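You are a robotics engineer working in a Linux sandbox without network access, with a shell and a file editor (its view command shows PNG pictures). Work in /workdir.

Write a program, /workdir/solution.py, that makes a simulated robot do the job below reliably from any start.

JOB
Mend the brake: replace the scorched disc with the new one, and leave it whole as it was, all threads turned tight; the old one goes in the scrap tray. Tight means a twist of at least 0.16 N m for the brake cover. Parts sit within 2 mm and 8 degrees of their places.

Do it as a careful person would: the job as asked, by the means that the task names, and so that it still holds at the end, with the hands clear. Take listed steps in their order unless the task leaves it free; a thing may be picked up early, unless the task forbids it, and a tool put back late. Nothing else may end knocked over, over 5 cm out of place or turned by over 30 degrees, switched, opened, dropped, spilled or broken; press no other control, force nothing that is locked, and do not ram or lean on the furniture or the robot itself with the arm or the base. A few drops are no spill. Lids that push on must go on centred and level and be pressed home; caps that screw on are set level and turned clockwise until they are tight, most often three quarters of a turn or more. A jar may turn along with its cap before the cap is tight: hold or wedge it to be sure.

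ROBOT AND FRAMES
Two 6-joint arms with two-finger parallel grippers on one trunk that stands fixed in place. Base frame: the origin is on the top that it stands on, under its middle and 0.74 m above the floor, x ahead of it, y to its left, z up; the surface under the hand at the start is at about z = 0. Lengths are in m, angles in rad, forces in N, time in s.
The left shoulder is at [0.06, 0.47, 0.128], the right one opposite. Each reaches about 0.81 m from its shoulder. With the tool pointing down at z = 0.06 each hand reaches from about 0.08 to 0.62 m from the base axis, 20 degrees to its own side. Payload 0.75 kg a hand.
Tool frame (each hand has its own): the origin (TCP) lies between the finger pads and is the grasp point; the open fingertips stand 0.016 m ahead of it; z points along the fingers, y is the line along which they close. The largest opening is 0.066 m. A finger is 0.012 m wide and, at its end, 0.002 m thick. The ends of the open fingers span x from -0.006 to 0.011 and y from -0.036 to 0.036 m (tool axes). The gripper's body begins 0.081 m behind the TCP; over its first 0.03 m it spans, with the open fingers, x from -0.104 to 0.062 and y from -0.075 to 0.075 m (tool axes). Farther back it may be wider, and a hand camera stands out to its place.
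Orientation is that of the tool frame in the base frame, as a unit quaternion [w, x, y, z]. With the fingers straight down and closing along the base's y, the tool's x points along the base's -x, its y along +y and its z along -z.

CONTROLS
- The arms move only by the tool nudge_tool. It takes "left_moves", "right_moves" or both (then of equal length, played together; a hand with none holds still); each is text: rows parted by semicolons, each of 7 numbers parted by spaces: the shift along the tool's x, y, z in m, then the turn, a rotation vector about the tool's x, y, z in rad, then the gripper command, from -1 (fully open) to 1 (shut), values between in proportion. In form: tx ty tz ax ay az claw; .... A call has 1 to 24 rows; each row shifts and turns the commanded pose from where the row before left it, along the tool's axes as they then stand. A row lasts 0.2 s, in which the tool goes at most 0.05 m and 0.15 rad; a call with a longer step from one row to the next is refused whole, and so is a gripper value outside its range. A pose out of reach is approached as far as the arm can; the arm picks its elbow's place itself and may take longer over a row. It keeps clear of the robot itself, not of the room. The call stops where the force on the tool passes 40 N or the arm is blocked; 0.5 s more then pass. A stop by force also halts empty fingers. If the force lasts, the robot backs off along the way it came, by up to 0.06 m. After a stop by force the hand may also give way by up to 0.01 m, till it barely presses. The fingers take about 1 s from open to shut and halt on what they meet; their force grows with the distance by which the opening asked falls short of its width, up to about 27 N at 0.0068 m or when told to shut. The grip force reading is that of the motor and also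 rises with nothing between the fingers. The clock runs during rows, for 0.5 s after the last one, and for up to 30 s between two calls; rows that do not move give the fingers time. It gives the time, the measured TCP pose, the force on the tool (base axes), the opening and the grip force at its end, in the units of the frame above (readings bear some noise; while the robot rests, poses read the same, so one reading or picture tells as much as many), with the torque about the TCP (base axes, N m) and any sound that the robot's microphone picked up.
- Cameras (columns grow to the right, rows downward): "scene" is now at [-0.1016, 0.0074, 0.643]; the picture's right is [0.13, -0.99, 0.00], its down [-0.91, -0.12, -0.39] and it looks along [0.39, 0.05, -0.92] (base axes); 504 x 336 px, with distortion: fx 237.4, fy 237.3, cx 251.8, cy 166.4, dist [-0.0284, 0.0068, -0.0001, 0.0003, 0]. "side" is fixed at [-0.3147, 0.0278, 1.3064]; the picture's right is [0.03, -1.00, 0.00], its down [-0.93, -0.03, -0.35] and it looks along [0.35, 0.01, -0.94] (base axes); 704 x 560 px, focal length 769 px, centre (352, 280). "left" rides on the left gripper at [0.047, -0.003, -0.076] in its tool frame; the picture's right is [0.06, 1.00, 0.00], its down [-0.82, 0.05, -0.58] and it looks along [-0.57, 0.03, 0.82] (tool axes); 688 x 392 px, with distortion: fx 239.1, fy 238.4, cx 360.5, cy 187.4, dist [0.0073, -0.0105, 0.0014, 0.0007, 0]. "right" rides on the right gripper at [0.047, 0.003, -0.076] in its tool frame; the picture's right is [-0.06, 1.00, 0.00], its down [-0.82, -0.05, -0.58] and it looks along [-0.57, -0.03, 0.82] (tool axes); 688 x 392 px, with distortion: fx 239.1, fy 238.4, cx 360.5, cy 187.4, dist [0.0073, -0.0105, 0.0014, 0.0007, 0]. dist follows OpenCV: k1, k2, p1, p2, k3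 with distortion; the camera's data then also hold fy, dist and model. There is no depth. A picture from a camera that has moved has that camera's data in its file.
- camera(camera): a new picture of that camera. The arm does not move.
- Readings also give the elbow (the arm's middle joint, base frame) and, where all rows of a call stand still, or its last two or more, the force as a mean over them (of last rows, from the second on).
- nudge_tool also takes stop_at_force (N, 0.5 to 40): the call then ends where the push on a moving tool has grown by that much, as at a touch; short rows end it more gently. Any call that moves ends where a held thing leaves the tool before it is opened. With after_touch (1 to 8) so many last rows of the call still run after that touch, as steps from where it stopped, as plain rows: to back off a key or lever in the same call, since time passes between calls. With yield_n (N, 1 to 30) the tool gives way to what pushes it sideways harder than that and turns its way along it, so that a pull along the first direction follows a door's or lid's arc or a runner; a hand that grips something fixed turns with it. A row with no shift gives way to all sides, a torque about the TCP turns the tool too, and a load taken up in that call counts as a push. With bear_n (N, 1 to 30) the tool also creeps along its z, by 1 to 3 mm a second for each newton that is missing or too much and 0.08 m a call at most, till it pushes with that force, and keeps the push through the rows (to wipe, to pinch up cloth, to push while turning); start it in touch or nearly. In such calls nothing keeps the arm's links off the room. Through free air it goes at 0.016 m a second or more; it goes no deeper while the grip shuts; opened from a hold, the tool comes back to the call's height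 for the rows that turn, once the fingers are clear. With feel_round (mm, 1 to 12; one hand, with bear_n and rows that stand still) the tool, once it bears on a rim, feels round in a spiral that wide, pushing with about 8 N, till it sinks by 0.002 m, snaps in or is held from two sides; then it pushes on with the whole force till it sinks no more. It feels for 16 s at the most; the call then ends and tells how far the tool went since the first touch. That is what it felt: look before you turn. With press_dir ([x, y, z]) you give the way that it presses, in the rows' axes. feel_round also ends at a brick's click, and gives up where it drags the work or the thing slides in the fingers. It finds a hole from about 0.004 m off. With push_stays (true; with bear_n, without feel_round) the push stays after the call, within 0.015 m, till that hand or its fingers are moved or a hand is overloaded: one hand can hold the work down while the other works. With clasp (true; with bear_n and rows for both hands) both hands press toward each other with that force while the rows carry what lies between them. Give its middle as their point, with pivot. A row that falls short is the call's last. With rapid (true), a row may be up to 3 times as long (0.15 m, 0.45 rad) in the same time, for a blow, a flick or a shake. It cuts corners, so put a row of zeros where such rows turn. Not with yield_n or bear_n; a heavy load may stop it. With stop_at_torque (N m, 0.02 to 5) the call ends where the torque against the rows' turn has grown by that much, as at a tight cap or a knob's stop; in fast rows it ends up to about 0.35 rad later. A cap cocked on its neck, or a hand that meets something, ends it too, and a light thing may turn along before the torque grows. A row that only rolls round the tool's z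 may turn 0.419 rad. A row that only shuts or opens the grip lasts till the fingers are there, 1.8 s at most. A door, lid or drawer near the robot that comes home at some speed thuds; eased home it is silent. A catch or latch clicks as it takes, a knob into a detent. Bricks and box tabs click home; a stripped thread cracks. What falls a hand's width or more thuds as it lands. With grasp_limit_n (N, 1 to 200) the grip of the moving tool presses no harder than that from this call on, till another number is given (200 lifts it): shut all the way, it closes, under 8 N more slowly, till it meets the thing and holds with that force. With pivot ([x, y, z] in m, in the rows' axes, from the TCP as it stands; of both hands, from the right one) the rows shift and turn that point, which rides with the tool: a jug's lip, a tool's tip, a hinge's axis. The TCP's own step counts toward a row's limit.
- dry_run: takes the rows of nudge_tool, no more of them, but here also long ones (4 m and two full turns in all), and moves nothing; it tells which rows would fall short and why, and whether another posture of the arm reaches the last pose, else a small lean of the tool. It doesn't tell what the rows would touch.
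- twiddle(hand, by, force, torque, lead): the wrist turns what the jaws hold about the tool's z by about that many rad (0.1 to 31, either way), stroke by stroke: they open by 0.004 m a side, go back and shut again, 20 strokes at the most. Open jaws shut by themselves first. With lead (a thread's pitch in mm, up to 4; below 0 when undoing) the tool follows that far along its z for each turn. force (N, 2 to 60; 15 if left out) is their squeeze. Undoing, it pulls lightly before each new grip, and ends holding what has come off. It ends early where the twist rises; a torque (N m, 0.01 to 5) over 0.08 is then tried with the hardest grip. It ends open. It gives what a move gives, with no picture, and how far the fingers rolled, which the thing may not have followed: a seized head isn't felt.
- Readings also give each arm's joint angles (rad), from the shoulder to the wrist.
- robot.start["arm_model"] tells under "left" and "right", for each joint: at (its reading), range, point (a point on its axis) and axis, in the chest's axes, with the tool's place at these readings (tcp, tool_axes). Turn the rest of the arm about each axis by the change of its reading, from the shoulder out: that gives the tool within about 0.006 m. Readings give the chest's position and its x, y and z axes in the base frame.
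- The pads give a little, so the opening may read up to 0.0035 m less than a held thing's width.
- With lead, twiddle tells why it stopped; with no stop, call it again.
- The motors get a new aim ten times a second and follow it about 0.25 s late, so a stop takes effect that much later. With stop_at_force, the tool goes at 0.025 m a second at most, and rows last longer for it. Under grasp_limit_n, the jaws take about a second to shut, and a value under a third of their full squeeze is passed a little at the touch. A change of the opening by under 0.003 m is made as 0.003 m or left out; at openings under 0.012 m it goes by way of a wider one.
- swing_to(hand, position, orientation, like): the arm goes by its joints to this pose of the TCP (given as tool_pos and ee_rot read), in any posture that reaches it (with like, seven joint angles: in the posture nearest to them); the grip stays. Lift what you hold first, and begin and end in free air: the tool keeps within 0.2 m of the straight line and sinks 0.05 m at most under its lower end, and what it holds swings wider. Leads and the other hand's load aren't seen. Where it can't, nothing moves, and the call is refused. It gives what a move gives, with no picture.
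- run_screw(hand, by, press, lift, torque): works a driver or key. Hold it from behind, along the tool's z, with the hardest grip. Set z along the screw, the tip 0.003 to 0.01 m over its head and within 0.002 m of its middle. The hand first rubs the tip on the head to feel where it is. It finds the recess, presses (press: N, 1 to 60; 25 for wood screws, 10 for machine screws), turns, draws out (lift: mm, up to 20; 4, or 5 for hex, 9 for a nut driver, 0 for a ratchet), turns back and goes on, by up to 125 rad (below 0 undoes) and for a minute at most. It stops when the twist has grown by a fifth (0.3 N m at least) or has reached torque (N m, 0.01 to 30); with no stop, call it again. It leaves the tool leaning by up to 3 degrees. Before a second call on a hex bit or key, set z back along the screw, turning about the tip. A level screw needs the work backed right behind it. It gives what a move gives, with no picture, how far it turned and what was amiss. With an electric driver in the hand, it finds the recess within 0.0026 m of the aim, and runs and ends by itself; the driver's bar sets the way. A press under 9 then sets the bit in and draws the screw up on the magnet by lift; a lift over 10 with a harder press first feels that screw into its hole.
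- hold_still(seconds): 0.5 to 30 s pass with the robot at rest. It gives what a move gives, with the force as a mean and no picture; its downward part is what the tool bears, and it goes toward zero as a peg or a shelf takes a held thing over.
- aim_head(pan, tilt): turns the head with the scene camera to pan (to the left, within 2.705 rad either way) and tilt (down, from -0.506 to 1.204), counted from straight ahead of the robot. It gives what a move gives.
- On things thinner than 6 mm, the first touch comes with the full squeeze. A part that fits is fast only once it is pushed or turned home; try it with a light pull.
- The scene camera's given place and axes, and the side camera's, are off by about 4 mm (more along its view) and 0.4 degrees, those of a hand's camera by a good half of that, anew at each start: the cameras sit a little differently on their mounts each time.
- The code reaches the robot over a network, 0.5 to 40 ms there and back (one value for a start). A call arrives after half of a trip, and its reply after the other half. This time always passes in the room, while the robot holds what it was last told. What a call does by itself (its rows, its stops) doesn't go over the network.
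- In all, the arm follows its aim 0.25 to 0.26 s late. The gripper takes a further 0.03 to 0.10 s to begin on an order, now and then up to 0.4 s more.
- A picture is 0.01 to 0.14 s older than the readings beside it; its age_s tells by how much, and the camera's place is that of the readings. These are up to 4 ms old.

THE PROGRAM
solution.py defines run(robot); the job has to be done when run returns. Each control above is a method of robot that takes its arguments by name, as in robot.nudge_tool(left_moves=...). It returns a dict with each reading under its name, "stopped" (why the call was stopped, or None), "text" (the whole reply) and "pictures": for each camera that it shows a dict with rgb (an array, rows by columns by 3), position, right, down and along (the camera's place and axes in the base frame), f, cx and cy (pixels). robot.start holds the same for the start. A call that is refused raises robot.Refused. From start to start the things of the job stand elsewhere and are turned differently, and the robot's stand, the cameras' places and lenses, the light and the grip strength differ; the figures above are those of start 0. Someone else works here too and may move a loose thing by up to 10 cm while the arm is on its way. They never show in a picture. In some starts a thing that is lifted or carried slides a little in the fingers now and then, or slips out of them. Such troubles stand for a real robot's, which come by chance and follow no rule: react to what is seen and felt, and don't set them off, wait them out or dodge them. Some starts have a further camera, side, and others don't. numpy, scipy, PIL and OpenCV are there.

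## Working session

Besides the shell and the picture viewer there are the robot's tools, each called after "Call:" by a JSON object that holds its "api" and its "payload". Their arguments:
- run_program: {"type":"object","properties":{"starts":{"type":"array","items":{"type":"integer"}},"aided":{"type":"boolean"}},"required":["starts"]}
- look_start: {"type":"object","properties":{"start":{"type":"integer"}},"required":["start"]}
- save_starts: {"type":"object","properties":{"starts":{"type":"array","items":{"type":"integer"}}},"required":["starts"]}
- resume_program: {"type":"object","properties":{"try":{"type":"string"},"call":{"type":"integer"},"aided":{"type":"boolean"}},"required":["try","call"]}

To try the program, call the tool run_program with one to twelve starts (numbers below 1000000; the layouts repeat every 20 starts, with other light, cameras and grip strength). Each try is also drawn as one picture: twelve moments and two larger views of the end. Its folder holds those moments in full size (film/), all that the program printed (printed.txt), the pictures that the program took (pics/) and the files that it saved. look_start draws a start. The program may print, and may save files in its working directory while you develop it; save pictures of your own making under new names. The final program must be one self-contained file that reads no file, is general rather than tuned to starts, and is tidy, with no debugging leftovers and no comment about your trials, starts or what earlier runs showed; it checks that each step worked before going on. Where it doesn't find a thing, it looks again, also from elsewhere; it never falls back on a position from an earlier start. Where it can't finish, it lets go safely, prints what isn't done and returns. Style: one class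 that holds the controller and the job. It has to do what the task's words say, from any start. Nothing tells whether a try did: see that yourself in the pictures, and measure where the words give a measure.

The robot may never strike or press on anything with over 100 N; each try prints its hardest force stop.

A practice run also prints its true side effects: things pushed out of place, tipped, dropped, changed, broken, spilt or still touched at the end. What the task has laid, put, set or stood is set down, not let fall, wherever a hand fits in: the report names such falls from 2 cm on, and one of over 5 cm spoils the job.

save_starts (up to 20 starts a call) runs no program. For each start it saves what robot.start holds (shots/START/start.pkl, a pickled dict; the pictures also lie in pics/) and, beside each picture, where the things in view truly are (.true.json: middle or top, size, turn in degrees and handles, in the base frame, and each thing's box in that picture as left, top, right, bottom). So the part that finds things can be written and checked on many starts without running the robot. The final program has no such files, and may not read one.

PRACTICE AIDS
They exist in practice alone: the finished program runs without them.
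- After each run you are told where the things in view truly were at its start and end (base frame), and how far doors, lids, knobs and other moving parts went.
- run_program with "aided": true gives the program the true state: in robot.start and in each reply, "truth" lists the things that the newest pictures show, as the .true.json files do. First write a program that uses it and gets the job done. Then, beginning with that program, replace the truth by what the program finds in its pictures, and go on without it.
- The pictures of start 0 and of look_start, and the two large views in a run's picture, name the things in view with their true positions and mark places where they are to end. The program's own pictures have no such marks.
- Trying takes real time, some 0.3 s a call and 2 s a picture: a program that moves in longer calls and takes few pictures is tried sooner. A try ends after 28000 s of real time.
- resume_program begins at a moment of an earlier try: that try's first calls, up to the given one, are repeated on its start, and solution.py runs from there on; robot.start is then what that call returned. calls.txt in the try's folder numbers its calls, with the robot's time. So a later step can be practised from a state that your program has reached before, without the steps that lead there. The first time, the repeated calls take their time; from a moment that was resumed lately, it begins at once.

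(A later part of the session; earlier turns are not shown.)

View /workdir/v/a.png

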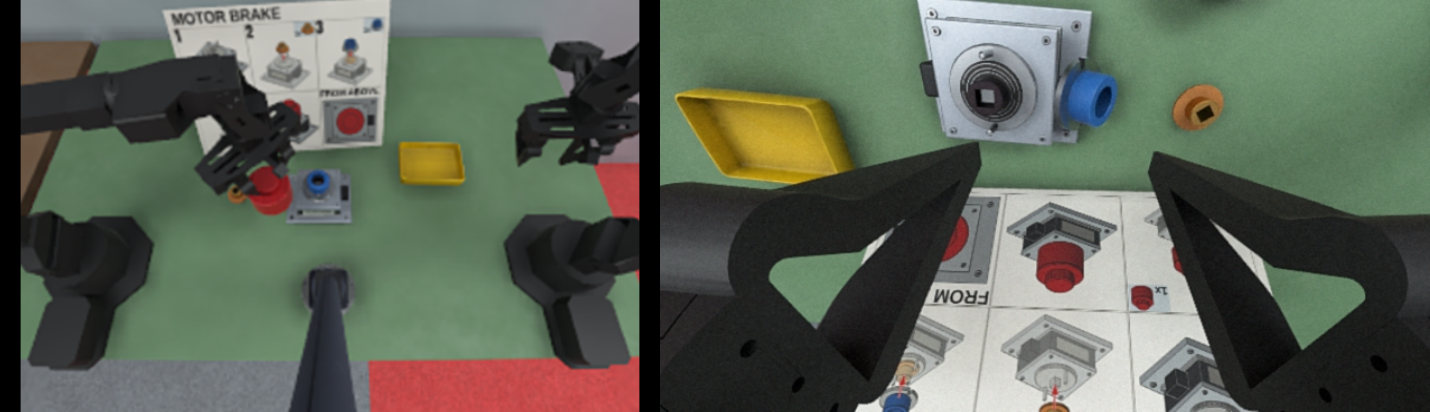

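```bash
cd /workdir && ls && ls src dev && wc -l src/* && cat solution.py && cat dev/build.sh && cat src/a_vis.py
```

```text
dev
pics
runs
shots
solution.py
src
start0
v
dev:
__pycache__
ba0.npy
ba0.py
build.sh
cal.py
cal1.py
cal2.py
cal3.py
cal4.py
col.py
debug.py
dev2.py
dev3.py
draw.py
fing.py
job.py
kin.py
lg.sh
lib.py
mont.py
off.py
pl.py
slips.sh
sol_job.py
st_fr.py
st_fr2.py
st_fr3.py
st_joint.py
st_joint2.py
st_lower.py
t_hand.py
t_scene.py
t_wide.py
vis.py

src:
a_vis.py
b_things.py
c_job.py
d_job.py
  328 src/a_vis.py
  199 src/b_things.py
  379 src/c_job.py
  369 src/d_job.py
 1275 total
import sys; sys.path.insert(0,'/workdir/dev')
from debug import *
def run(robot):
    d=Debug(robot); d.guarded(d.mend)
#!/bin/bash
cd /workdir; cat src/[a-d]_*.py > dev/job.py; python3 -m py_compile dev/job.py
from types import SimpleNamespace
import cv2
import numpy as np
from scipy.spatial.transform import Rotation

inv = np.linalg.inv
MM = 1e-3
TABLE, METAL, DARK, RED, BLUE, ORANGE, BRASS, BURNT, YELLOW = range(9)
PAINT = np.array([[105, 135, 105], [150, 157, 172], [35, 35, 38], [175, 40, 45], [35, 75, 150],
                  [190, 115, 50], [190, 145, 60], [60, 45, 35], [205, 165, 30]], float)
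DOWN = np.diag([-1.0, 1, -1, 1])
JOINTS = [0, 1, 3, 4, 5, 6]
SLACK = np.array([3, 11, 7, 1.5, 1, 1.5]) * 1e-3
ROLL_LIMIT = 3.0
OPENING = 0.066
SETBACKS = 5
TIGHT = 0.5
LEAFLET_LEAN = np.radians(26)


def turn(vector):
    return Rotation.from_rotvec(np.asarray(vector, float)).as_matrix()


def turn_of(matrix):
    return Rotation.from_matrix(matrix[:3, :3]).as_rotvec()


def pose(place=(0, 0, 0), axes=None):
    out = np.eye(4)
    out[:3, 3] = place
    if axes is not None:
        out[:3, :3] = axes
    return out


def moved(frame, step):
    return frame @ pose(step[:3], turn(step[3:]))


def step_between(a, b):
    d = inv(a) @ b
    return np.r_[d[:3, 3], turn_of(d)]


def carry(frame, points):
    return np.asarray(points, float) @ frame[:3, :3].T + frame[:3, 3]


def spread(shift, angle, about=None):
    """Covariance of a small step, given in a frame that lies at `about`."""
    cov = np.diag(np.r_[np.ones(3) * shift, np.ones(3) * angle] ** 2)
    if about is None:
        return cov
    adj = np.kron(np.eye(2), about[:3, :3])
    adj[:3, 3:] = np.cross(about[:3, 3], about[:3, :3].T).T
    return adj @ cov @ adj.T


def make_view(picture):
    rgb = picture["rgb"].astype(np.float32)
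    red, green, blue = cv2.split(rgb)
    cloth = (green > 1.12 * red) & (green > 1.08 * blue) & (green > 45)
    if cloth.mean() > 0.03:
        rgb *= (PAINT[TABLE] / np.median(rgb[cloth], axis=0)).astype(np.float32)
    axes = np.array([picture["right"], picture["down"], picture["along"]]).T
    return SimpleNamespace(
        rgb=rgb, soft=cv2.GaussianBlur(rgb, (0, 0), 0.6), hidden=np.zeros(rgb.shape[:2], np.uint8),
        focal=np.array([picture["f"], picture.get("fy", picture["f"])]),
        centre=np.array([picture["cx"], picture["cy"]]) - 0.5,
        dist=np.asarray(picture.get("dist", np.zeros(5)), float),
        pose=pose(picture["position"], Rotation.from_matrix(axes).as_matrix()))


def distort(view, xy):
    k1, k2, p1, p2, k3 = view.dist
    x, y = xy.T
    r2 = np.minimum(x * x + y * y, 3.5)
    gain = 1 + r2 * (k1 + r2 * (k2 + r2 * k3))
    return np.c_[x * gain + 2 * p1 * x * y + p2 * (r2 + 2 * x * x),
                 y * gain + 2 * p2 * x * y + p1 * (r2 + 2 * y * y)]


def project(view, points):
    return distort(view, points[:, :2] / np.maximum(points[:, 2:], 1e-3)) * view.focal + view.centre


def rays(view, pixels):
    wanted = (np.atleast_2d(pixels) - view.centre) / view.focal
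    xy = wanted.copy()
    for _ in range(4):
        xy += wanted - distort(view, xy)
    return np.c_[xy, np.ones(len(xy))]


def sample(image, pixels):
    flat = pixels.reshape(len(pixels), -1, 2).astype(np.float32)
    out = cv2.remap(image, flat, None, cv2.INTER_LINEAR, borderMode=cv2.BORDER_REPLICATE)
    return out.reshape(pixels.shape[:-1] + image.shape[2:])


def rod(paint, radius, low, high, x=0.0, y=0.0, weight=1.0):
    return SimpleNamespace(round=True, paint=paint, half=np.array([radius, radius]) * MM, low=low * MM,
                           high=high * MM, at=np.array([x, y]) * MM, weight=weight)


def block(paint, half_x, half_y, low, high, x=0.0, y=0.0, weight=1.0):
    """A box in mm; with no paint it is a cut through the first solid of its shape."""
    return SimpleNamespace(round=False, paint=paint, half=np.array([half_x, half_y]) * MM, low=low * MM,
                           high=high * MM, at=np.array([x, y]) * MM, weight=weight)


def outline(solid, eye, counts=None):
    """Points and directions along all lines that may bound the solid as seen from the eye."""
    if counts is None:
        counts = (int(np.clip(solid.half.sum() / 0.0016, 3 if solid.round else 6, 26)), int((solid.high - solid.low) / 0.003))
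    per_side, upright = counts
    if solid.round:
        angle = (np.arange(4 * per_side) + 0.5) * np.pi / (2 * per_side)
        ring, way = np.c_[np.cos(angle), np.sin(angle)], np.c_[-np.sin(angle), np.cos(angle)]
        off = eye[:2] - solid.at
        angle = np.arctan2(off[1], off[0]) + np.array([-1, 1]) * np.arccos(
            min(1.0, solid.half[0] / (np.linalg.norm(off) + 1e-9)))
        posts = np.c_[np.cos(angle), np.sin(angle)]
    else:
        posts = np.array([[1.0, 1], [-1, 1], [-1, -1], [1, -1]])
        sides = np.roll(posts, -1, 0) - posts
        share = 0.1 + 0.8 * (np.arange(per_side) + 0.5) / per_side
        ring = (posts[:, None] + sides[:, None] * share[:, None]).reshape(-1, 2)
        way = np.repeat(sides / 2, per_side, 0)
    levels = [solid.high] if solid.high - solid.low < 0.0003 else [solid.high, solid.low]
    points = [np.c_[ring * solid.half + solid.at, np.full(len(ring), z)] for z in levels]
    ways = [np.c_[way, np.zeros(len(way))]] * len(levels)
    for share in (np.arange(upright) + 0.5) / max(upright, 1):
        points.append(np.c_[posts * solid.half + solid.at, np.full(len(posts), solid.low + share * (solid.high - solid.low))])
        ways.append(np.tile([0, 0, 1.0], (len(posts), 1)))
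    return np.vstack(points), np.vstack(ways), counts


def cast(bodies, directions):
    """Depth, number and paint of the first solid that each camera ray meets."""
    depth = np.full(len(directions), np.inf)
    which = np.full(len(directions), -1)
    paint = np.full(len(directions), TABLE)
    number = 0
    for shape, frame in bodies:
        eye = inv(frame)[:3, 3]
        d = directions @ frame[:3, :3] + 1e-12
        flat = (d[:, :2] ** 2).sum(1)
        cuts = [solid for solid in shape if solid.paint is None]
        for solid in shape[:len(shape) - len(cuts)]:
            o = eye[:2] - solid.at
            a, b = (solid.low - eye[2]) / d[:, 2], (solid.high - eye[2]) / d[:, 2]
            enter, leave = np.minimum(a, b), np.maximum(a, b)
            if solid.round:
                mid = -(d[:, :2] @ o) / flat
                gap = mid ** 2 - (o @ o - solid.half[0] ** 2) / flat
                root = np.where(gap > 0, np.sqrt(np.abs(gap)), -1.0)
                enter, leave = np.maximum(enter, mid - root), np.minimum(leave, mid + root)
            else:
                a, b = (-solid.half - o) / d[:, :2], (solid.half - o) / d[:, :2]
                enter = np.maximum(enter, np.minimum(a, b).max(1))
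                leave = np.minimum(leave, np.maximum(a, b).min(1))
            hit = (enter < leave) & (enter > 0) & (enter < depth)
            for cut in cuts if solid is shape[0] else ():
                ends = eye[:2] + np.stack([enter, leave])[..., None] * d[:, :2]
                hit &= np.any(np.abs(ends - cut.at) > cut.half, axis=(0, 2))
            depth[hit], which[hit], paint[hit] = enter[hit], number, solid.paint
            number += 1
    return depth, which, paint


def contour(view, shape, frame, others=()):
    """The visible boundary points of a shape, with their picture normals and colour steps."""
    eye = inv(frame)[:3, 3]
    lines = [outline(solid, eye) for solid in shape]
    points, ways = np.vstack([x[0] for x in lines]), np.vstack([x[1] for x in lines])
    owner = np.concatenate([np.full(len(x[0]), i) for i, x in enumerate(lines)])
    weight = np.array([solid.weight for solid in shape])[owner]
    seen = carry(frame, points)
    pixels = project(view, seen)
    along = project(view, carry(frame, points + 1e-4 * ways)) - pixels
    size = np.linalg.norm(along, axis=1)
    normal = along[:, ::-1] * [1, -1] / (size[:, None] + 1e-12)
    height, width = view.hidden.shape
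    keep = (weight > 0) & (seen[:, 2] > 0.02) & (size * seen[:, 2] > 0.35e-4 * view.focal[0])
    keep &= np.all((pixels > 2) & (pixels < [width - 3, height - 3]), axis=1)
    index = np.flatnonzero(keep)
    index = index[view.hidden[pixels[index, 1].astype(int), pixels[index, 0].astype(int)] == 0]
    bodies = [(shape, frame)] + list(others)
    p, n, z = pixels[index], normal[index], seen[index, 2]
    probes = np.vstack([p - 0.15 * n, p + 0.15 * n, p - 1.3 * n, p + 1.3 * n])
    depth, which, paint = (a.reshape(4, -1) for a in cast(bodies, rays(view, probes)))
    own = which[:2] == np.array([0 if solid.paint is None else i for i, solid in enumerate(shape)])[owner[index]]
    good = (own[0] != own[1]) & (depth[:2].min(0) > z - 0.002) & (depth[2:].min(0) > z - 0.012)
    good &= (paint[0] == paint[2]) & (paint[1] == paint[3])
    good &= (paint[0] != paint[1]) | (paint[0] == METAL)
    index = index[good]
    return SimpleNamespace(index=index, owner=owner[index], points=points[index], pixels=pixels[index],
                           normal=normal[index], weight=weight[index], paints=paint[:2, good].T,
                           counts=[x[2] for x in lines])


def edge_cues(paints):
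    """The colour direction in which each boundary shows; hue counts more than brightness."""
    step = PAINT[paints[:, 1]] - PAINT[paints[:, 0]]
    grey = step.mean(1, keepdims=True)
    dark = np.isin(paints, (DARK, BURNT)).any(1, keepdims=True)
    cue = np.where(dark, step * 0.4 / (np.linalg.norm(step, axis=1, keepdims=True) + 1e-9),
                   (step - grey) / (np.linalg.norm(step - grey, axis=1, keepdims=True) + 1e-9))
    plain = paints[:, 0] == paints[:, 1]
    cue[plain] = 0.15
    return cue, plain


def edge_strength(view, edge, pixels):
    """How much the picture looks like each boundary at the pixels (points x tries x 2)."""
    n = edge.normal[:, None]
    t = n[..., ::-1] * [1, -1]
    step = sum(sample(view.soft, pixels + 0.6 * n + k * t) - sample(view.soft, pixels - 0.6 * n + k * t)
               for k in (-1, 0, 1)) / 3
    cue, plain = edge_cues(edge.paints)
    value = (step * cue[:, None]).sum(2)
    return np.where(plain[:, None], np.abs(value), value)


def find_edges(view, edge, reach):
    offsets = np.arange(-reach - 0.5, reach + 0.75, 0.5)
    value = edge_strength(view, edge, edge.pixels[:, None] + edge.normal[:, None] * offsets[:, None])
    peak = (value[:, 1:-1] > value[:, :-2]) & (value[:, 1:-1] >= value[:, 2:])
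    rank = np.where(peak, value[:, 1:-1], 0) * np.exp(-0.5 * (offsets[1:-1] / (0.8 * reach)) ** 2)
    best = rank.argmax(1) + 1
    rows = np.arange(len(best))
    a, b, c = value[rows, best - 1], value[rows, best], value[rows, best + 1]
    offset = offsets[best] + 0.25 * np.clip((a - c) / np.minimum(a - 2 * b + c, -1e-6), -1, 1)
    trust = np.where(rank.max(1) > 0, np.clip((b - 1.5) / 4, 0, 1), 0)
    return edge.pixels + edge.normal * offset[:, None], trust


def best_shift(view, edge, reach):
    """The picture shift that lays the boundary best on the picture's edges, and its score."""
    grid = np.arange(-reach, reach + 1, 1.5)
    shifts = np.stack(np.meshgrid(grid, grid), -1).reshape(-1, 2)
    every = max(1, len(edge.pixels) // 160)
    few = SimpleNamespace(normal=edge.normal[::every], paints=edge.paints[::every])
    value = edge_strength(view, few, edge.pixels[::every, None] + shifts)
    score = np.clip(value / 6, 0, 1).mean(0)
    return shifts[score.argmax()], score.max()


def solve(view, frame, points, normal, found, weight, prior, cov, scale):
    """Robust Gauss-Newton steps that lay the points on the found edges."""
    stiff = inv(cov)
    for _ in range(4):
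        pixels = project(view, carry(frame, points))
        miss = ((found - pixels) * normal).sum(1)
        nudges = [np.tile(e, (len(points), 1)) for e in np.eye(3)] + [np.cross(e, points) for e in np.eye(3)]
        jac = np.stack([((project(view, carry(frame, points + 1e-5 * d)) - pixels) * normal).sum(1) / 1e-5
                        for d in nudges], 1)
        w = weight / (1 + (miss / scale) ** 2) ** 2 / (2 * scale) ** 2
        info = jac.T @ (jac * w[:, None]) + stiff
        frame = moved(frame, np.linalg.solve(info, jac.T @ (w * miss) + stiff @ step_between(frame, prior)))
    return frame, inv(info), miss


def track(view, shape, prior, cov, others=(), search=0, start=None, reaches=(6, 4, 3, 2, 2)):
    """Fit the pose of a shape in the camera's frame; `score` is the share of its boundary seen."""
    frame = prior if start is None else start
    out = SimpleNamespace(pose=frame, cov=cov, score=0.0, count=0)
    for reach in ([0] if search else []) + list(reaches):
        edge = contour(view, shape, frame, others)
        if len(edge.points) < 12:
            return out
        if reach:
            found, trust = find_edges(view, edge, reach)
        else:
            found, trust = edge.pixels + best_shift(view, edge, search)[0], 1.0
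        frame, after, miss = solve(view, frame, edge.points, edge.normal, found, trust * edge.weight,
                                   prior, cov, 0.45 * reach if reach else search / 4)
    good = trust * (np.abs(miss) < 1.0)
    return SimpleNamespace(pose=frame, cov=after, score=np.average(good, weights=edge.weight),
                           count=good.sum(), edge=edge, found=found, trust=trust, miss=miss)


def score_of(fit):
    return fit.score


def finger_lines(width, side):
    """Start, direction and length of the three edges that outline a fingertip, in the tool frame."""
    half = width / 2
    flip = np.array([1, side, 1])
    inner, outer = np.array([-0.001, half, 0.016]) * flip, np.array([0.0081, half + 0.0044, 0.016]) * flip
    return ((inner, np.array([1.0, 0, 0]), 0.009), (outer, np.array([0.176, 0.531, -1]) * flip, 0.025),
            (inner, np.array([-0.268, 0.051, -1]) * flip, 0.035))


def hide_fingers(view, tool, width):
    height, columns = view.hidden.shape
    for side in (-1, 1):
        tip, back, face = finger_lines(width, side)
        corners = [back[0] + back[1] * back[2], back[0], tip[0] + tip[1] * tip[2], face[0],
                   face[0] + face[1] * 0.066]
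        px = project(view, carry(tool, corners))
        rim = columns * (side > 0)
        polygon = np.vstack([px, [px[-1, 0], height], [rim, height], [rim, px[0, 1] - 12], px[0] - [0, 8]])
        cv2.fillPoly(view.hidden, [np.round(polygon).astype(np.int32)], 1)
    view.hidden = cv2.dilate(view.hidden, cv2.getStructuringElement(cv2.MORPH_ELLIPSE, (9, 9)))


def fit_fingers(view, tool, width):
    """The tool's pose in the camera's frame, from the outline of the empty fingers."""
    points, ways = [], []
    for side in (-1, 1):
        for (start, way, length), sign in zip(finger_lines(width, side), (1, 1, -1)):
            shares = np.linspace(0.15, 0.85, 12)
            points.append(start + np.outer(shares * length, way))
            ways.append(np.tile(way * sign * side, (len(shares), 1)))
    points, ways = np.vstack(points), np.vstack(ways)
    frame = tool
    for reach in (16, 10, 6, 3, 2):
        pixels = project(view, carry(frame, points))
        normal = (project(view, carry(frame, points + 1e-4 * ways)) - pixels)[:, ::-1] * [1, -1]
        normal /= np.linalg.norm(normal, axis=1, keepdims=True)
        edge = SimpleNamespace(pixels=pixels, normal=normal, paints=np.tile([DARK, TABLE], (len(points), 1)))
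        found, trust = find_edges(view, edge, reach)
        frame, _, miss = solve(view, frame, points, normal, found, trust, tool, spread(0.003, 0.001), 0.45 * reach)
    return frame, np.mean(trust * (np.abs(miss) < 1))
```

```bash
cd /workdir && cat src/b_things.py
```

```text
# The things of the job

def level(spot):
    """The upright frame at x, y, z and yaw."""
    return pose(spot[:3], turn([0, 0, spot[3]]))


def yaw_of(frame):
    return np.arctan2(frame[1, 0], frame[0, 0])


def lean_of(frame):
    return np.arccos(np.clip(frame[2, 2], -1, 1))


def wrap(angle, period=2 * np.pi):
    return (angle + period / 2) % period - period / 2


def thing(name, shape, bulk, paint, radius, height, **more):
    return SimpleNamespace(name=name, shape=shape, bulk=bulk or [rod(paint, radius, 0, height)], paint=paint,
                           radius=radius * MM, height=height * MM, pose=None, site="table", **more)


def part(name, shape, paint, radius, height, width, hold, seat, slack, entry, period=0.0, key=None):
    """`width` is the jaws' reading on it and `hold` the TCP's height over its foot. On the brake the
    foot lies at `seat` or up to `slack` higher; it passes over all at the first height of `entry` and is closely guided from the
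    second on. `key` is the ring on which its dark slots show: radius, height, angle and half angle."""
    return thing(name, shape, None, paint, radius, height, width=width * MM, hold=hold * MM, seat=seat * MM,
                 slack=slack * MM, entry=np.array(entry) * MM, period=period, key=key)


def housing_shape():
    shape = [block(METAL, 60, 70, 8.6, 8.65), block(DARK, 44, 44, 8.65, 46, weight=0),
             block(METAL, 45.3, 45.3, 46, 54, weight=0.2), block(DARK, 13.8, 11.6, 12, 39.8, y=-51.6, weight=0.3),
             rod(METAL, 33.4, 54, 60, weight=0.3), block(METAL, 6, 6, 60, 73.3, weight=0.3)]
    for i in (-1, 1):
        shape.append(rod(METAL, 2.4, 60, 80, x=27.7 * i, weight=0.2))
        for j in (-1, 1):
            for x, y, low, high, head, socket in ((48.25, 58.3, 8.65, 12.75, 3.8, 1.5),
                                                  (38.25, 38.25, 54, 56.9, 3.2, 1.1)):
                shape += [rod(METAL, head, low, high, i * x, j * y, weight=0),
                          rod(DARK, socket, high, high + 0.05, i * x, j * y)]
    return shape


def make_things():
    return [
        thing("brake", housing_shape(), [block(METAL, 60, 70, 0, 13), block(METAL, 46, 55, 0, 57, y=-9),
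                                         rod(METAL, 33, 0, 80)], METAL, 90, 80),
        thing("tray", [block(YELLOW, 69, 49, 2, 28)], [block(YELLOW, 70, 50, 0, 28)], YELLOW, 66, 28,
              period=np.pi, key=None),
        thing("leaflet", [block(METAL, 60, 212, 0, 300, x=60)], [block(METAL, 60, 212, 0, 300, x=60)], METAL, 0, 0),
        part("cover", [rod(RED, 36.87, 0.6, 44.65), rod(RED, 21.1, 44.65, 63.35)], RED, 37, 64, 42.5, 67.5, 54, 9,
             (93, 72)),
        part("magnet", [rod(METAL, 32.3, 6.35, 6.4), rod(BLUE, 21.95, 6.4, 27.5),
                        rod(DARK, 13.6, 27.5, 27.55, weight=0.5)]
             + [block(None, 3.85, 2.9, 6.3, 6.45, x=28.55 * i, weight=3) for i in (-1, 1)],
             BLUE, 32.5, 28, 43.5, 27, 65, 2, (82, 82), np.pi, (28.5 * MM, 6.4 * MM, 0.0, 0.1)),
        part("scorched disc", [rod(BURNT, 23, 0.3, 3.65), rod(BURNT, 12.5, 3.65, 20.4)],
             BURNT, 23, 21, 23.7, 23, 61, 2, (80, 74)),
        part("new disc", [rod(ORANGE, 23, 0.6, 3.6), rod(ORANGE, 12.6, 3.6, 20.6),
                          rod(BRASS, 12.6, 20.6, 20.65, weight=0.5), block(DARK, 6.3, 6.3, 20.65, 20.7, weight=2)],
             ORANGE, 23, 21, 23.7, 23, 61, 2, (80, 74), np.pi / 2, (7.4 * MM, 20.7 * MM, np.pi / 4, 0.23))]


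def paint_mask(view, paint):
    red, green, blue = cv2.split(view.soft)
    if paint == TABLE:
        mask = (green > 1.1 * red) & (green > 1.06 * blue) & (green > 45)
    elif paint == RED:
        mask = (red > 1.9 * green) & (red > 1.7 * blue) & (green < 1.3 * blue) & (red > 45)
    elif paint == BLUE:
        mask = (blue > 1.7 * red) & (blue > 1.25 * green) & (blue > 50)
    elif paint == BURNT:
        mask = (np.maximum(green, blue) < 85) & (green < 1.12 * red) & (red < 1.6 * green)
    else:
        mask = (red > 1.05 * green) & (green > 1.4 * blue) & (red > 1.8 * blue) & (red > 70)
    return (mask & (view.hidden == 0)).astype(np.uint8)


def on_plane(view, pixels, height):
    """Where the rays of the pixels meet a level plane; rays that don't fall end far away."""
    ways = rays(view, pixels) @ view.pose[:3, :3].T
    return view.pose[:3, 3] + ways * ((height - view.pose[2, 3]) / np.minimum(ways[:, 2:], -0.05))


def patches(view, mask, height):
    """Each patch of the mask as its outline on a level plane, with its area there."""
    found = []
    for line in cv2.findContours(mask, cv2.RETR_EXTERNAL, cv2.CHAIN_APPROX_NONE)[0]:
        if len(line) >= 14:
            hull = cv2.convexHull(on_plane(view, line[:, 0].astype(float), height)[:, :2].astype(np.float32))
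            found.append((hull[:, 0], cv2.contourArea(hull)))
    return found


def find_leaflet(view):
    """The frame of the leaflet's leaning face, at the middle of its foot."""
    red, green, blue = cv2.split(view.soft)
    paper = ((np.minimum(red, green) > 165) & (red > 0.98 * blue) & (green < 1.06 * red)).astype(np.uint8)
    paper = cv2.morphologyEx(paper, cv2.MORPH_CLOSE, np.ones((3, 3), np.uint8))
    sheets = [(area, hull) for hull, area in patches(view, paper, 0.0)
              if area > 0.04 and 0.1 < hull[:, 0].min() < 0.7]
    if not sheets:
        return None
    hull = max(sheets, key=lambda sheet: sheet[0])[1]
    corners = cv2.approxPolyDP(hull, 0.015, True)[:, 0].astype(float)
    ends = np.stack([corners, np.roll(corners, -1, 0)], 1)
    sides = ends[:, 1] - ends[:, 0]
    across = (np.abs(sides[:, 1]) > 0.2) & (np.abs(sides[:, 1]) > np.abs(sides[:, 0]))
    if not across.any():
        return None
    foot = np.argmin(np.where(across, ends[:, :, 0].mean(1), np.inf))
    yaw = -np.arctan(sides[foot, 0] / sides[foot, 1])
    return level([*ends[foot].mean(0), 0, yaw]) @ pose(axes=turn([0, LEAFLET_LEAN, 0]))


def key_turn(view, item, frame):
    """The turn about its axis that lays a part's slots on the dark places of the picture."""
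    radius, height, phase, half = item.key
    angle = np.radians(np.arange(360.0))
    ring = carry(frame, np.c_[radius * np.cos(angle), radius * np.sin(angle), np.full(360, height)])
    pixels = project(view, ring)
    shown = cast([(item.shape, frame)], ring / ring[:, 2:])[0] > ring[:, 2] - 0.002
    shown &= sample(view.hidden, pixels)[:] == 0
    light = np.where(shown, np.log(sample(view.soft, pixels).mean(1) + 10), np.nan)
    flank = int(round(np.degrees(1.8 * half)))
    dip = np.nan_to_num(np.minimum(np.roll(light, flank), np.roll(light, -flank)) - light).clip(0)
    dip = dip.reshape(round(2 * np.pi / item.period), -1).sum(0)
    dip = sum(np.roll(dip, k) for k in range(-flank // 2 + 1, flank // 2 + 1))
    return wrap(angle[dip.argmax()] - phase, item.period)


def gap_to(solid, points):
    """Signed distance of the points from a solid."""
    flat = np.abs(points[:, :2] - solid.at)
    flat = np.hypot(*flat.T)[:, None] - solid.half[0] if solid.round else flat - solid.half
    gaps = np.c_[flat, points[:, 2] - solid.high]
    return np.linalg.norm(gaps.clip(0), axis=1) + gaps.max(1).clip(max=0)


def hand_balls(width):
    """Centres and radii of balls that fill the hand, in the tool frame."""
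    balls = [[0, side * (width / 2 + out), z, size] for side in (-1, 1)
             for out, z, size in ((0.002, 0.011, 0.006), (0.007, -0.002, 0.009), (0.012, -0.02, 0.015),
                                  (0.016, -0.042, 0.022), (0.016, -0.066, 0.024))]
    balls += [[x, y, -0.096, 0.015] for x in (-0.089, -0.045, 0.0, 0.047) for y in (-0.06, 0, 0.06)]
    return np.array(balls + [[0.052, 0, -0.085, 0.02]])


# Kinematics

def make_arm(start, name):
    model = start["arm_model"][name]
    chest = pose(start["chest position"], np.array(start["chest axes"]).T)
    points = carry(chest, np.array(model["point"])[JOINTS])
    axes = np.array(model["axis"])[JOINTS] @ chest[:3, :3].T
    home = chest @ pose(model["tcp"], Rotation.from_matrix(np.array(model["tool_axes"]).T).as_matrix())
    links = np.linalg.norm(np.diff([points[1], points[2], points[4], home[:3, 3]], axis=0), axis=1)
    return SimpleNamespace(
        name=name, side=np.sign(points[0, 1]), rest=np.array(model["at"])[JOINTS], points=points, home=home,
        axes=axes / np.linalg.norm(axes, axis=1, keepdims=True), span=links[0] + links[1], hand=links[2],
        play=np.zeros(6), strain=np.zeros(6), claw=-1.0, mount=None, shift=np.zeros(3), twist=np.eye(3),
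        at_brake=None, load=None, grip=None)


def forward(arm, joints):
    """The tool's pose and its Jacobian."""
    frame, points, axes = np.eye(4), [], []
    for axis, point, angle in zip(arm.axes, arm.points, joints - arm.rest):
        axes.append(frame[:3, :3] @ axis)
        points.append(carry(frame, point))
        spin = turn(axis * angle)
        frame = frame @ pose(point - spin @ point, spin)
    frame = frame @ arm.home
    return frame, np.vstack([np.cross(axes, frame[:3, 3] - np.array(points)).T, np.transpose(axes)])


def inverse(arm, target, joints):
    joints = np.array(joints, float)
    for _ in range(30):
        frame, jac = forward(arm, joints)
        miss = np.r_[target[:3, 3] - frame[:3, 3], turn_of(target[:3, :3] @ frame[:3, :3].T)]
        if np.abs(miss).max() < 1e-6:
            break
        step = np.linalg.solve(jac.T @ jac + 1e-5 * np.eye(6), jac.T @ miss)
        joints += step * min(1.0, 0.4 / np.abs(step).max())
    return joints


def reach_left(arm, spots):
    """How far hand spots (x, y, z, yaw) are from the limits of reach and of the wrist's roll, in m."""
    off = spots[:, :3] - arm.points[1]
    flat = np.hypot(off[:, 0], off[:, 1])
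    roll = np.abs(spots[:, 3] - np.arctan2(off[:, 1], off[:, 0]))
    return np.min([arm.span - np.hypot(flat, off[:, 2] + arm.hand), flat - 0.14, (ROLL_LIMIT - roll) * 0.25], axis=0)
```

```bash
cd /workdir && cat src/c_job.py
```

```text
class BrakeMender:
    """Steers both arms by what their cameras see, and does the job with them."""

    def __init__(self, robot):
        self.robot = robot
        self.readings = robot.start
        self.arms = [make_arm(robot.start, name) for name in ("left", "right")]
        self.things = make_things()
        self.brake, self.tray, self.leaflet, self.cover, self.magnet, self.old_disc, self.new_disc = self.things
        self.stack = [self.old_disc, self.magnet, self.cover]
        self.tight = False
        self.overview = None
        self.fixtures = [rod(DARK, 35, 0, 160), block(DARK, 150, 30, 0, 600, x=-180)]
        for arm in self.arms:
            x, y = arm.points[0, :2] / MM
            self.fixtures += [rod(DARK, 115, 0, 30, x, y), rod(DARK, 70, 0, 170, x, y)]

    # Readings

    def call(self, control, **arguments):
        self.readings = getattr(self.robot, control)(**arguments)
        return self.readings["stopped"]

    def read(self, arm, what):
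        return np.array(self.readings[f"{arm.name}_{what}"])

    def read_pose(self, arm):
        spin = Rotation.from_quat(np.roll(self.read(arm, "ee_rot"), -1))
        return pose(self.read(arm, "tool_pos"), spin.as_matrix())

    def joints(self, arm):
        return inverse(arm, self.read_pose(arm), self.read(arm, "joint angles")[JOINTS])

    def tool(self, arm):
        """The tool's true pose: the reading, corrected by what the hand's camera last showed."""
        read = self.read_pose(arm)
        return pose(read[:3, 3] + arm.shift, arm.twist @ read[:3, :3])

    def spot(self, arm):
        """The tool's x, y, z and yaw; the yaw counts whole turns of the wrist."""
        tool, angles = self.tool(arm), self.read(arm, "joint angles")
        rough = arm.side * (angles[6] - angles[0])
        return np.r_[tool[:3, 3], rough + wrap(yaw_of(tool @ DOWN) - rough)]

    def holds(self, arm, item):
        return abs(self.read(arm, "width") - item.width) < 0.0035

    # Motion

    def send(self, arm, rows, **options):
        """Play rows on one hand; returns why it was stopped, if it was."""
        text = ";".join(" ".join(f"{value:.6f}" for value in (*row, arm.claw)) for row in rows)
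        stopped = self.call("nudge_tool", **{f"{arm.name}_moves": text}, **options)
        if stopped:
            arm.play, arm.strain = np.zeros(6), np.zeros(6)
        if arm.load is not None:
            item = arm.load
            item.pose = self.tool(arm) @ arm.grip
            if not self.holds(arm, item):
                arm.load = None
                self.lose(item)
                raise RuntimeError(f"the {item.name} left the fingers")
        return stopped

    def shift_joints(self, arm, change, pace=0.03):
        """Move the commanded pose in a straight line by as much as this change of the joints does,
        and keep count of how far each joint trails its command."""
        before = self.joints(arm)
        aim = before + arm.play
        step = step_between(forward(arm, aim)[0], forward(arm, aim + change)[0])
        length = np.linalg.norm(step[:3])
        count = int(min(23, np.ceil(max(length / pace, np.linalg.norm(step[3:]) / 0.13, 1))))
        rows = [np.r_[turn(-step[3:] * i / count) @ step[:3], step[3:]] / count for i in range(count)]
        stopped = self.send(arm, rows + [np.zeros(6)])
        if stopped:
            raise RuntimeError(f"the {arm.name} arm was stopped: {stopped}")
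        after = self.joints(arm)
        if length > 0.05:
            lag = (after - inverse(arm, moved(self.read_pose(arm), -rows[-1]), after)).clip(-SLACK, SLACK)
        else:
            lag = aim + change - after
        arm.play = lag.clip(-SLACK, SLACK)
        arm.strain += lag - arm.play

    def move(self, arm, target, pace=0.03):
        """One move toward a true pose. Each joint that has to turn is also sent through the slack
        that its friction leaves."""
        now = self.joints(arm)
        miss = inverse(arm, pose(target[:3, 3] - arm.shift, arm.twist.T @ target[:3, :3]), now) - now
        lever = np.maximum(np.linalg.norm(forward(arm, now)[1][:3], axis=0), 0.08)
        wanted = np.where(np.abs(miss) * lever > 0.0003, miss + np.sign(miss) * SLACK,
                          arm.play.clip(-0.6 * SLACK, 0.6 * SLACK))
        self.shift_joints(arm, wanted - arm.play, pace)

    def strain(self, arm):
        """How far the command has run ahead of a tool that is held back, in base axes."""
        return forward(arm, self.joints(arm))[1][:3] @ arm.strain

    def relax(self, arm):
        """Take the command back to the tool, so that it neither pushes nor springs."""
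        change, arm.play, arm.strain = -(arm.play + arm.strain), arm.play + arm.strain, np.zeros(6)
        self.shift_joints(arm, change)
        arm.strain = np.zeros(6)

    def settle(self, arm, target, within=0.0007, tries=10):
        """Bring the tool to a true pose; tells whether it got there."""
        for _ in range(tries):
            arm.strain = np.zeros(6)
            miss = step_between(target, self.tool(arm))
            if np.hypot(*miss[:2]) < within and abs(miss[2]) < within + 0.0006 and np.abs(miss[3:]).max() < 0.012:
                return True
            self.move(arm, target, 0.006)
            force = self.read(arm, "wrist_force")
            if np.linalg.norm(self.strain(arm)) > 0.004 and (force[2] > 13 or np.linalg.norm(force) > 22):
                self.relax(arm)
                raise RuntimeError(f"the {arm.name} hand met something")
        return False

    def lower(self, arm, target, press, free=np.inf):
        """Go down toward a pose in short steps until the tool bears on something, with `press` N at
        most; tells whether it does. After `free` m the work guides the tool, which is no longer steered."""
        arm.strain = np.zeros(6)
        top = self.tool(arm)[2, 3]
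        for _ in range(40):
            tool = self.tool(arm)
            if tool[2, 3] < target[2, 3]:
                return False
            goal = (target if top - tool[2, 3] < free else tool).copy()
            goal[2, 3] = tool[2, 3] - 0.003
            self.move(arm, goal)
            sinks = tool[2, 3] - self.tool(arm)[2, 3] > 0.0018
            if sinks:
                arm.strain = np.zeros(6)
            if self.read(arm, "wrist_force")[2] > press + 4 * sinks or self.strain(arm)[2] < -0.004:
                return True
        return True

    def rise(self, arm, height, steps=1):
        """Go straight up by that much."""
        start = self.tool(arm)
        for share in np.arange(1, steps + 1) / steps:
            self.move(arm, pose([0, 0, height * share]) @ start, 0.012)

    def roll(self, arm, angle, pace=0.4, **options):
        """Turn the hand counterclockwise, as seen from above; tells whether it was stopped."""
        count = int(np.ceil(abs(angle) / pace))
        for done in range(0, count, 24):
            if self.send(arm, [[0, 0, 0, 0, 0, -angle / count]] * min(24, count - done), **options):
                return True
        return False

    def set_jaws(self, arm, width):
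        arm.claw = float(np.clip(1 - 2 * width / OPENING, -1, 1))
        self.send(arm, np.zeros((1, 6)))

    def gaps(self, points, skip):
        """The distance of each point from the nearest thing or fixed part of the robot."""
        bodies = [(item.bulk, item.pose) for item in self.things
                  if item.pose is not None and item.site != "lost" and item not in skip]
        return np.min([gap_to(solid, carry(inv(frame), points))
                       for bulk, frame in bodies + [(self.fixtures, np.eye(4))] for solid in bulk], axis=0)

    def room(self, arm, spots, skip=(), load=None):
        """For each hand spot, the least gap to the things around and to the arm's limits."""
        load = load or arm.load
        balls = hand_balls(max(self.read(arm, "width"), load.width + 0.012 if load else 0))
        if load is not None:
            ring = np.arange(8) * np.pi / 4
            rim = np.c_[np.cos(ring), np.sin(ring)] * (load.radius - 0.006)
            balls = np.vstack([balls, np.c_[rim, np.full((8, 2), [load.hold - 0.006, 0.006])]])
        x, y, z = (balls[:, :3] @ DOWN[:3, :3]).T
        cos, sin = np.cos(spots[:, 3:]), np.sin(spots[:, 3:])
        points = np.stack([spots[:, :1] + cos * x - sin * y, spots[:, 1:2] + sin * x + cos * y, spots[:, 2:3] + z], -1)
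        points = points.reshape(-1, 3)
        gaps = self.gaps(points, [load, *skip]).reshape(len(spots), -1) - balls[:, 3]
        return np.minimum(gaps.min(1), reach_left(arm, spots) + 0.015)

    def travel(self, arm, goal):
        """Go to a hand spot by the straight or once bent path that keeps clearest of things."""
        start, goal = self.spot(arm), np.array(goal, float)
        top = max(start[2], goal[2])
        bends = [(start + goal) / 2]
        for wide in (False, True):
            if wide:
                bends += [np.r_[(start + (goal - start) * share)[:2] + off, z, start[3] + (goal[3] - start[3]) * turned]
                          for share in (0, 0.5, 1) for off in ((0, 0), (0.06, 0), (-0.06, 0), (0, 0.06 * arm.side))
                          for z in (goal[2], top, top + 0.025, top + 0.06) for turned in (0, 0.5, 1)]
            via = np.array(bends)[:, None]
            shares = np.linspace(0.1, 1, 10)[:, None]
            paths = np.concatenate([start + (via - start) * shares, via + (goal - via) * shares], 1)
            tight = (0.025 - self.room(arm, paths.reshape(-1, 4))).clip(0).reshape(len(paths), -1)
            if tight.max() == 0:
                break
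        length = np.linalg.norm(np.diff(paths, axis=1, prepend=np.tile(start, (len(paths), 1, 1)))
                                * [1, 1, 1, 0.05], axis=2).sum(1)
        best = np.argmin(length + 300 * (tight ** 2).sum(1))
        for corner in [bends[best]] * bool(best) + [goal]:
            count = int(np.ceil(abs(corner[3] - start[3]) / 2.6 + 1e-6))
            for share in np.arange(1, count + 1) / count:
                self.move(arm, level(start + (corner - start) * share) @ DOWN)
            start = corner
        arm.strain = np.zeros(6)

    def stand_by(self, arm):
        goal = np.r_[arm.points[0, :2] + [0.11, -0.14 * arm.side], 0.22, 0.0]
        if np.abs(self.spot(arm) - goal).max() > 0.04:
            self.travel(arm, goal)

    # Sight

    def picture(self, camera):
        return make_view(self.robot.camera(camera=camera)["pictures"][camera])

    def look(self, arm):
        """A picture from the hand; what the hand holds is measured in it anew."""
        view = self.picture(arm.name)
        hide_fingers(view, arm.mount, self.read(arm, "width"))
        view.pose = self.tool(arm) @ inv(arm.mount)
        if arm.load not in (None, self.old_disc):
            self.measure_load(arm, view)
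        return view

    def measure_load(self, arm, view):
        """Fit the held part, which may have slid or turned in the fingers."""
        item = arm.load
        pads = pose([0, 0, item.hold - 0.008])
        best = self.fit(view, item, item.pose, spread(0.001, 0.015, pads))
        if best.score < 0.9:
            loose = self.fit(view, item, item.pose, spread(0.004, [0.12, 0.12, 0.01], pads), 20)
            best = loose if loose.score > best.score + 0.02 else best
            frame, least = best.pose, best.score + 0.04
            for spin in np.radians(np.arange(-30, 31, 5)) if item.period else ():
                fit = self.fit(view, item, frame @ level([0, 0, 0, spin]), spread(0.001, [0.015, 0.015, 0.03], pads))
                best = fit if fit.score > max(least, best.score) else best
        if best.score > 0.5:
            item.pose, arm.grip = best.pose, inv(self.tool(arm)) @ best.pose
        else:
            self.send(arm, np.zeros((1, 6)))

    def fit(self, view, item, frame, cov, search=0, start=None):
        """Fit a thing to the picture near a pose. The brake is fitted with its uppermost part."""
        shape, apart = item.shape, [item, self.leaflet]
        if item is self.brake:
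            apart += self.stack
            for top in self.stack[-1:]:
                height = top.seat if top.pose is None else top.pose[2, 3]
                weight = 0.5 * (abs(height - top.seat) < 0.0007)
                shape = shape + [SimpleNamespace(**{**vars(solid), "low": solid.low + height, "high": solid.high + height,
                                                    "weight": solid.weight * weight})
                                 for solid in top.shape if solid.paint is not None]
        to_camera = inv(view.pose)
        others = [(other.shape, to_camera @ other.pose) for other in self.things if other.pose is not None
                  and other not in apart and np.hypot(*(other.pose - frame)[:2, 3]) < 0.16]
        fit = track(view, shape, to_camera @ frame, cov, others, search, to_camera @ (frame if start is None else start),
                    reaches=(10, 7, 5, 3, 2, 2) if search > 12 else (5, 4, 3, 2, 2))
        fit.pose = view.pose @ fit.pose
        return fit

    def correct(self, arm, view, change):
        """Take up that the hand truly lies elsewhere than was thought."""
        tool, read = change @ self.tool(arm), self.read_pose(arm)
        arm.shift, arm.twist = tool[:3, 3] - read[:3, 3], tool[:3, :3] @ read[:3, :3].T
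        view.pose = change @ view.pose
        if arm.load is not None:
            arm.load.pose = tool @ arm.grip

    def sight_brake(self, arm):
        """Find the hand's true pose from the sight of the brake."""
        view = self.look(arm)
        wrist = inv(self.brake.pose) @ self.tool(arm) @ pose([0, 0, -0.1])
        best = SimpleNamespace(score=0.0)
        if arm.at_brake is not None:
            best = self.fit(view, self.brake, self.brake.pose, spread(0.002, 0.015, wrist), 6)
        draws = np.random.default_rng(0).multivariate_normal(
            np.zeros(6), spread([0, 0, 0.004], [0.035, 0.035, 0.06], pose([0, 0, 0.055])), 30)
        for count, draw in enumerate(draws):
            if best.score > 0.8 - 0.004 * count:
                break
            near = count % 3 == 2
            start = moved(best.pose if near else self.brake.pose, draw * min(count, 1))
            fit = self.fit(view, self.brake, self.brake.pose, spread(0.008, 0.06, wrist), 14 if near else 54 + count, start)
            best = max(fit, best, key=score_of)
        if best.score < 0.6:
            raise RuntimeError("the brake isn't seen where it was")
        self.correct(arm, view, self.brake.pose @ inv(best.pose))
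        arm.at_brake = (arm.shift, arm.twist)
        return view

    def sight_seated(self, view, item):
        """Measure how high a part lies on the brake; tells whether it lies there centred and level."""
        frame = self.brake.pose @ pose([0, 0, item.pose[2, 3]])
        fit = self.fit(view, item, frame, spread([0.0006, 0.0006, 0.004], [0.006, 0.006, 0.03]), 9)
        off = step_between(self.brake.pose, fit.pose)
        if fit.score < 0.6 or np.hypot(*off[:2]) > 0.003 or lean_of(fit.pose) > 0.06:
            return False
        item.pose = self.brake.pose @ pose(off[:3])
        return True

    def sight_scrap(self, view):
        """Tells whether the scorched disc is seen in the tray."""
        item = self.old_disc
        for hull, area in patches(view, paint_mask(view, BURNT), item.height / 2):
            place = np.r_[cv2.minAreaRect(hull)[0], 0.004]
            inside = np.all(np.abs(carry(inv(self.tray.pose), place)[:2]) < self.tray.shape[0].half - 0.012)
            if inside and 0.6 < np.sqrt(area / np.pi) / item.radius < 1.6:
                item.pose, item.site = pose(place), "tray"
        return item.site == "tray"

    def candidates(self, view, item):
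        """Upright poses for the patches that have a thing's colour and about its size."""
        found = []
        for hull, area in patches(view, paint_mask(view, item.paint), item.height / 2):
            (x, y), (long, short), angle = cv2.minAreaRect(hull)
            frame = level([x, y, 0, np.radians(angle + 90 * (short > long))])
            behind = self.leaflet.pose is not None and np.all(
                np.abs(carry(inv(self.leaflet.pose), [x, y, 0]) - [0.3, 0, 0])[:2] < [0.3, 0.26])
            if 0.45 < np.sqrt(area / np.pi) / item.radius < 1.7 and not behind and -0.25 < x < 0.65 and abs(y) < 0.6:
                found.append(frame)
        return found

    def find(self, view, item, near=None):
        """The best fit of a thing that stands on the table: near its last place, else anywhere in view."""
        wrist = view.pose if near is not None else None
        best = SimpleNamespace(score=0.0)
        for frame in [near] * (near is not None) + self.candidates(view, item):
            cov = spread([0.012, 0.012, 0.0], [0.0, 0.0, 0.2 * (item is self.tray) + 0.002])
            cov += spread(0.003, 0.003) if wrist is None else spread(0.004, 0.025, inv(frame) @ wrist)
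            fit = self.fit(view, item, frame, cov, 4 if wrist is None else 24)
            if item.key is not None and wrist is not None and fit.score > 0.3:
                spin = pose(axes=turn([0, 0, key_turn(view, item, inv(view.pose) @ fit.pose)]))
                fit = self.fit(view, item, fit.pose @ spin, spread(0.003, [0.025, 0.025, 0.05]))
            best = max(best, fit, key=score_of)
            if best.score > 0.8:
                break
        return best

    def sight_loose(self, arm, item):
        """Measure a thing on the table from the hand; tells whether it was seen."""
        view = self.look(arm)
        fit = self.find(view, item, item.pose)
        if fit.score < (0.45 if item is self.tray else 0.6) or lean_of(fit.pose) > 0.16:
            return False
        item.pose = level([*fit.pose[:2, 3], 0, yaw_of(fit.pose)])
        if item is not self.tray:
            self.correct(arm, view, item.pose @ inv(fit.pose))
        return True

    def survey(self, wanted):
        """Find things with the head's camera, with both hands out of its way."""
        for arm in self.arms:
            self.stand_by(arm)
        for pan, tilt in ((0, 1.15), (0.35, 1.2), (-0.35, 1.2), (0, 0.9)):
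            self.call("aim_head", pan=pan, tilt=tilt)
            view = self.picture("scene")
            self.overview = self.overview or view
            wanted = [item for item in wanted if not self.find_from_head(view, item)]
            if not wanted:
                return
        raise RuntimeError(f"the {wanted[0].name} isn't to be seen")

    def find_from_head(self, view, item):
        if item is self.leaflet:
            item.pose = find_leaflet(view)
            return item.pose is not None
        if item is self.brake:
            fits = []
            for hull, area in patches(view, paint_mask(view, RED), 0.09):
                if 0.028 < np.sqrt(area / np.pi) < 0.06:
                    cov = spread([0.01, 0.01, 0.003], [0.002, 0.002, 0.15])
                    fits += [self.fit(view, item, level([*cv2.minAreaRect(hull)[0], 0, yaw]), cov)
                             for yaw in np.arange(-np.pi, 3.1, np.pi / 8)]
            fit = max(fits, key=score_of, default=SimpleNamespace(score=0.0))
        else:
            fit = self.find(view, item)
        if fit.score > 0.55:
            item.pose, item.site = level([*fit.pose[:2, 3], 0, yaw_of(fit.pose)]), "table"
        return fit.score > 0.55
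```

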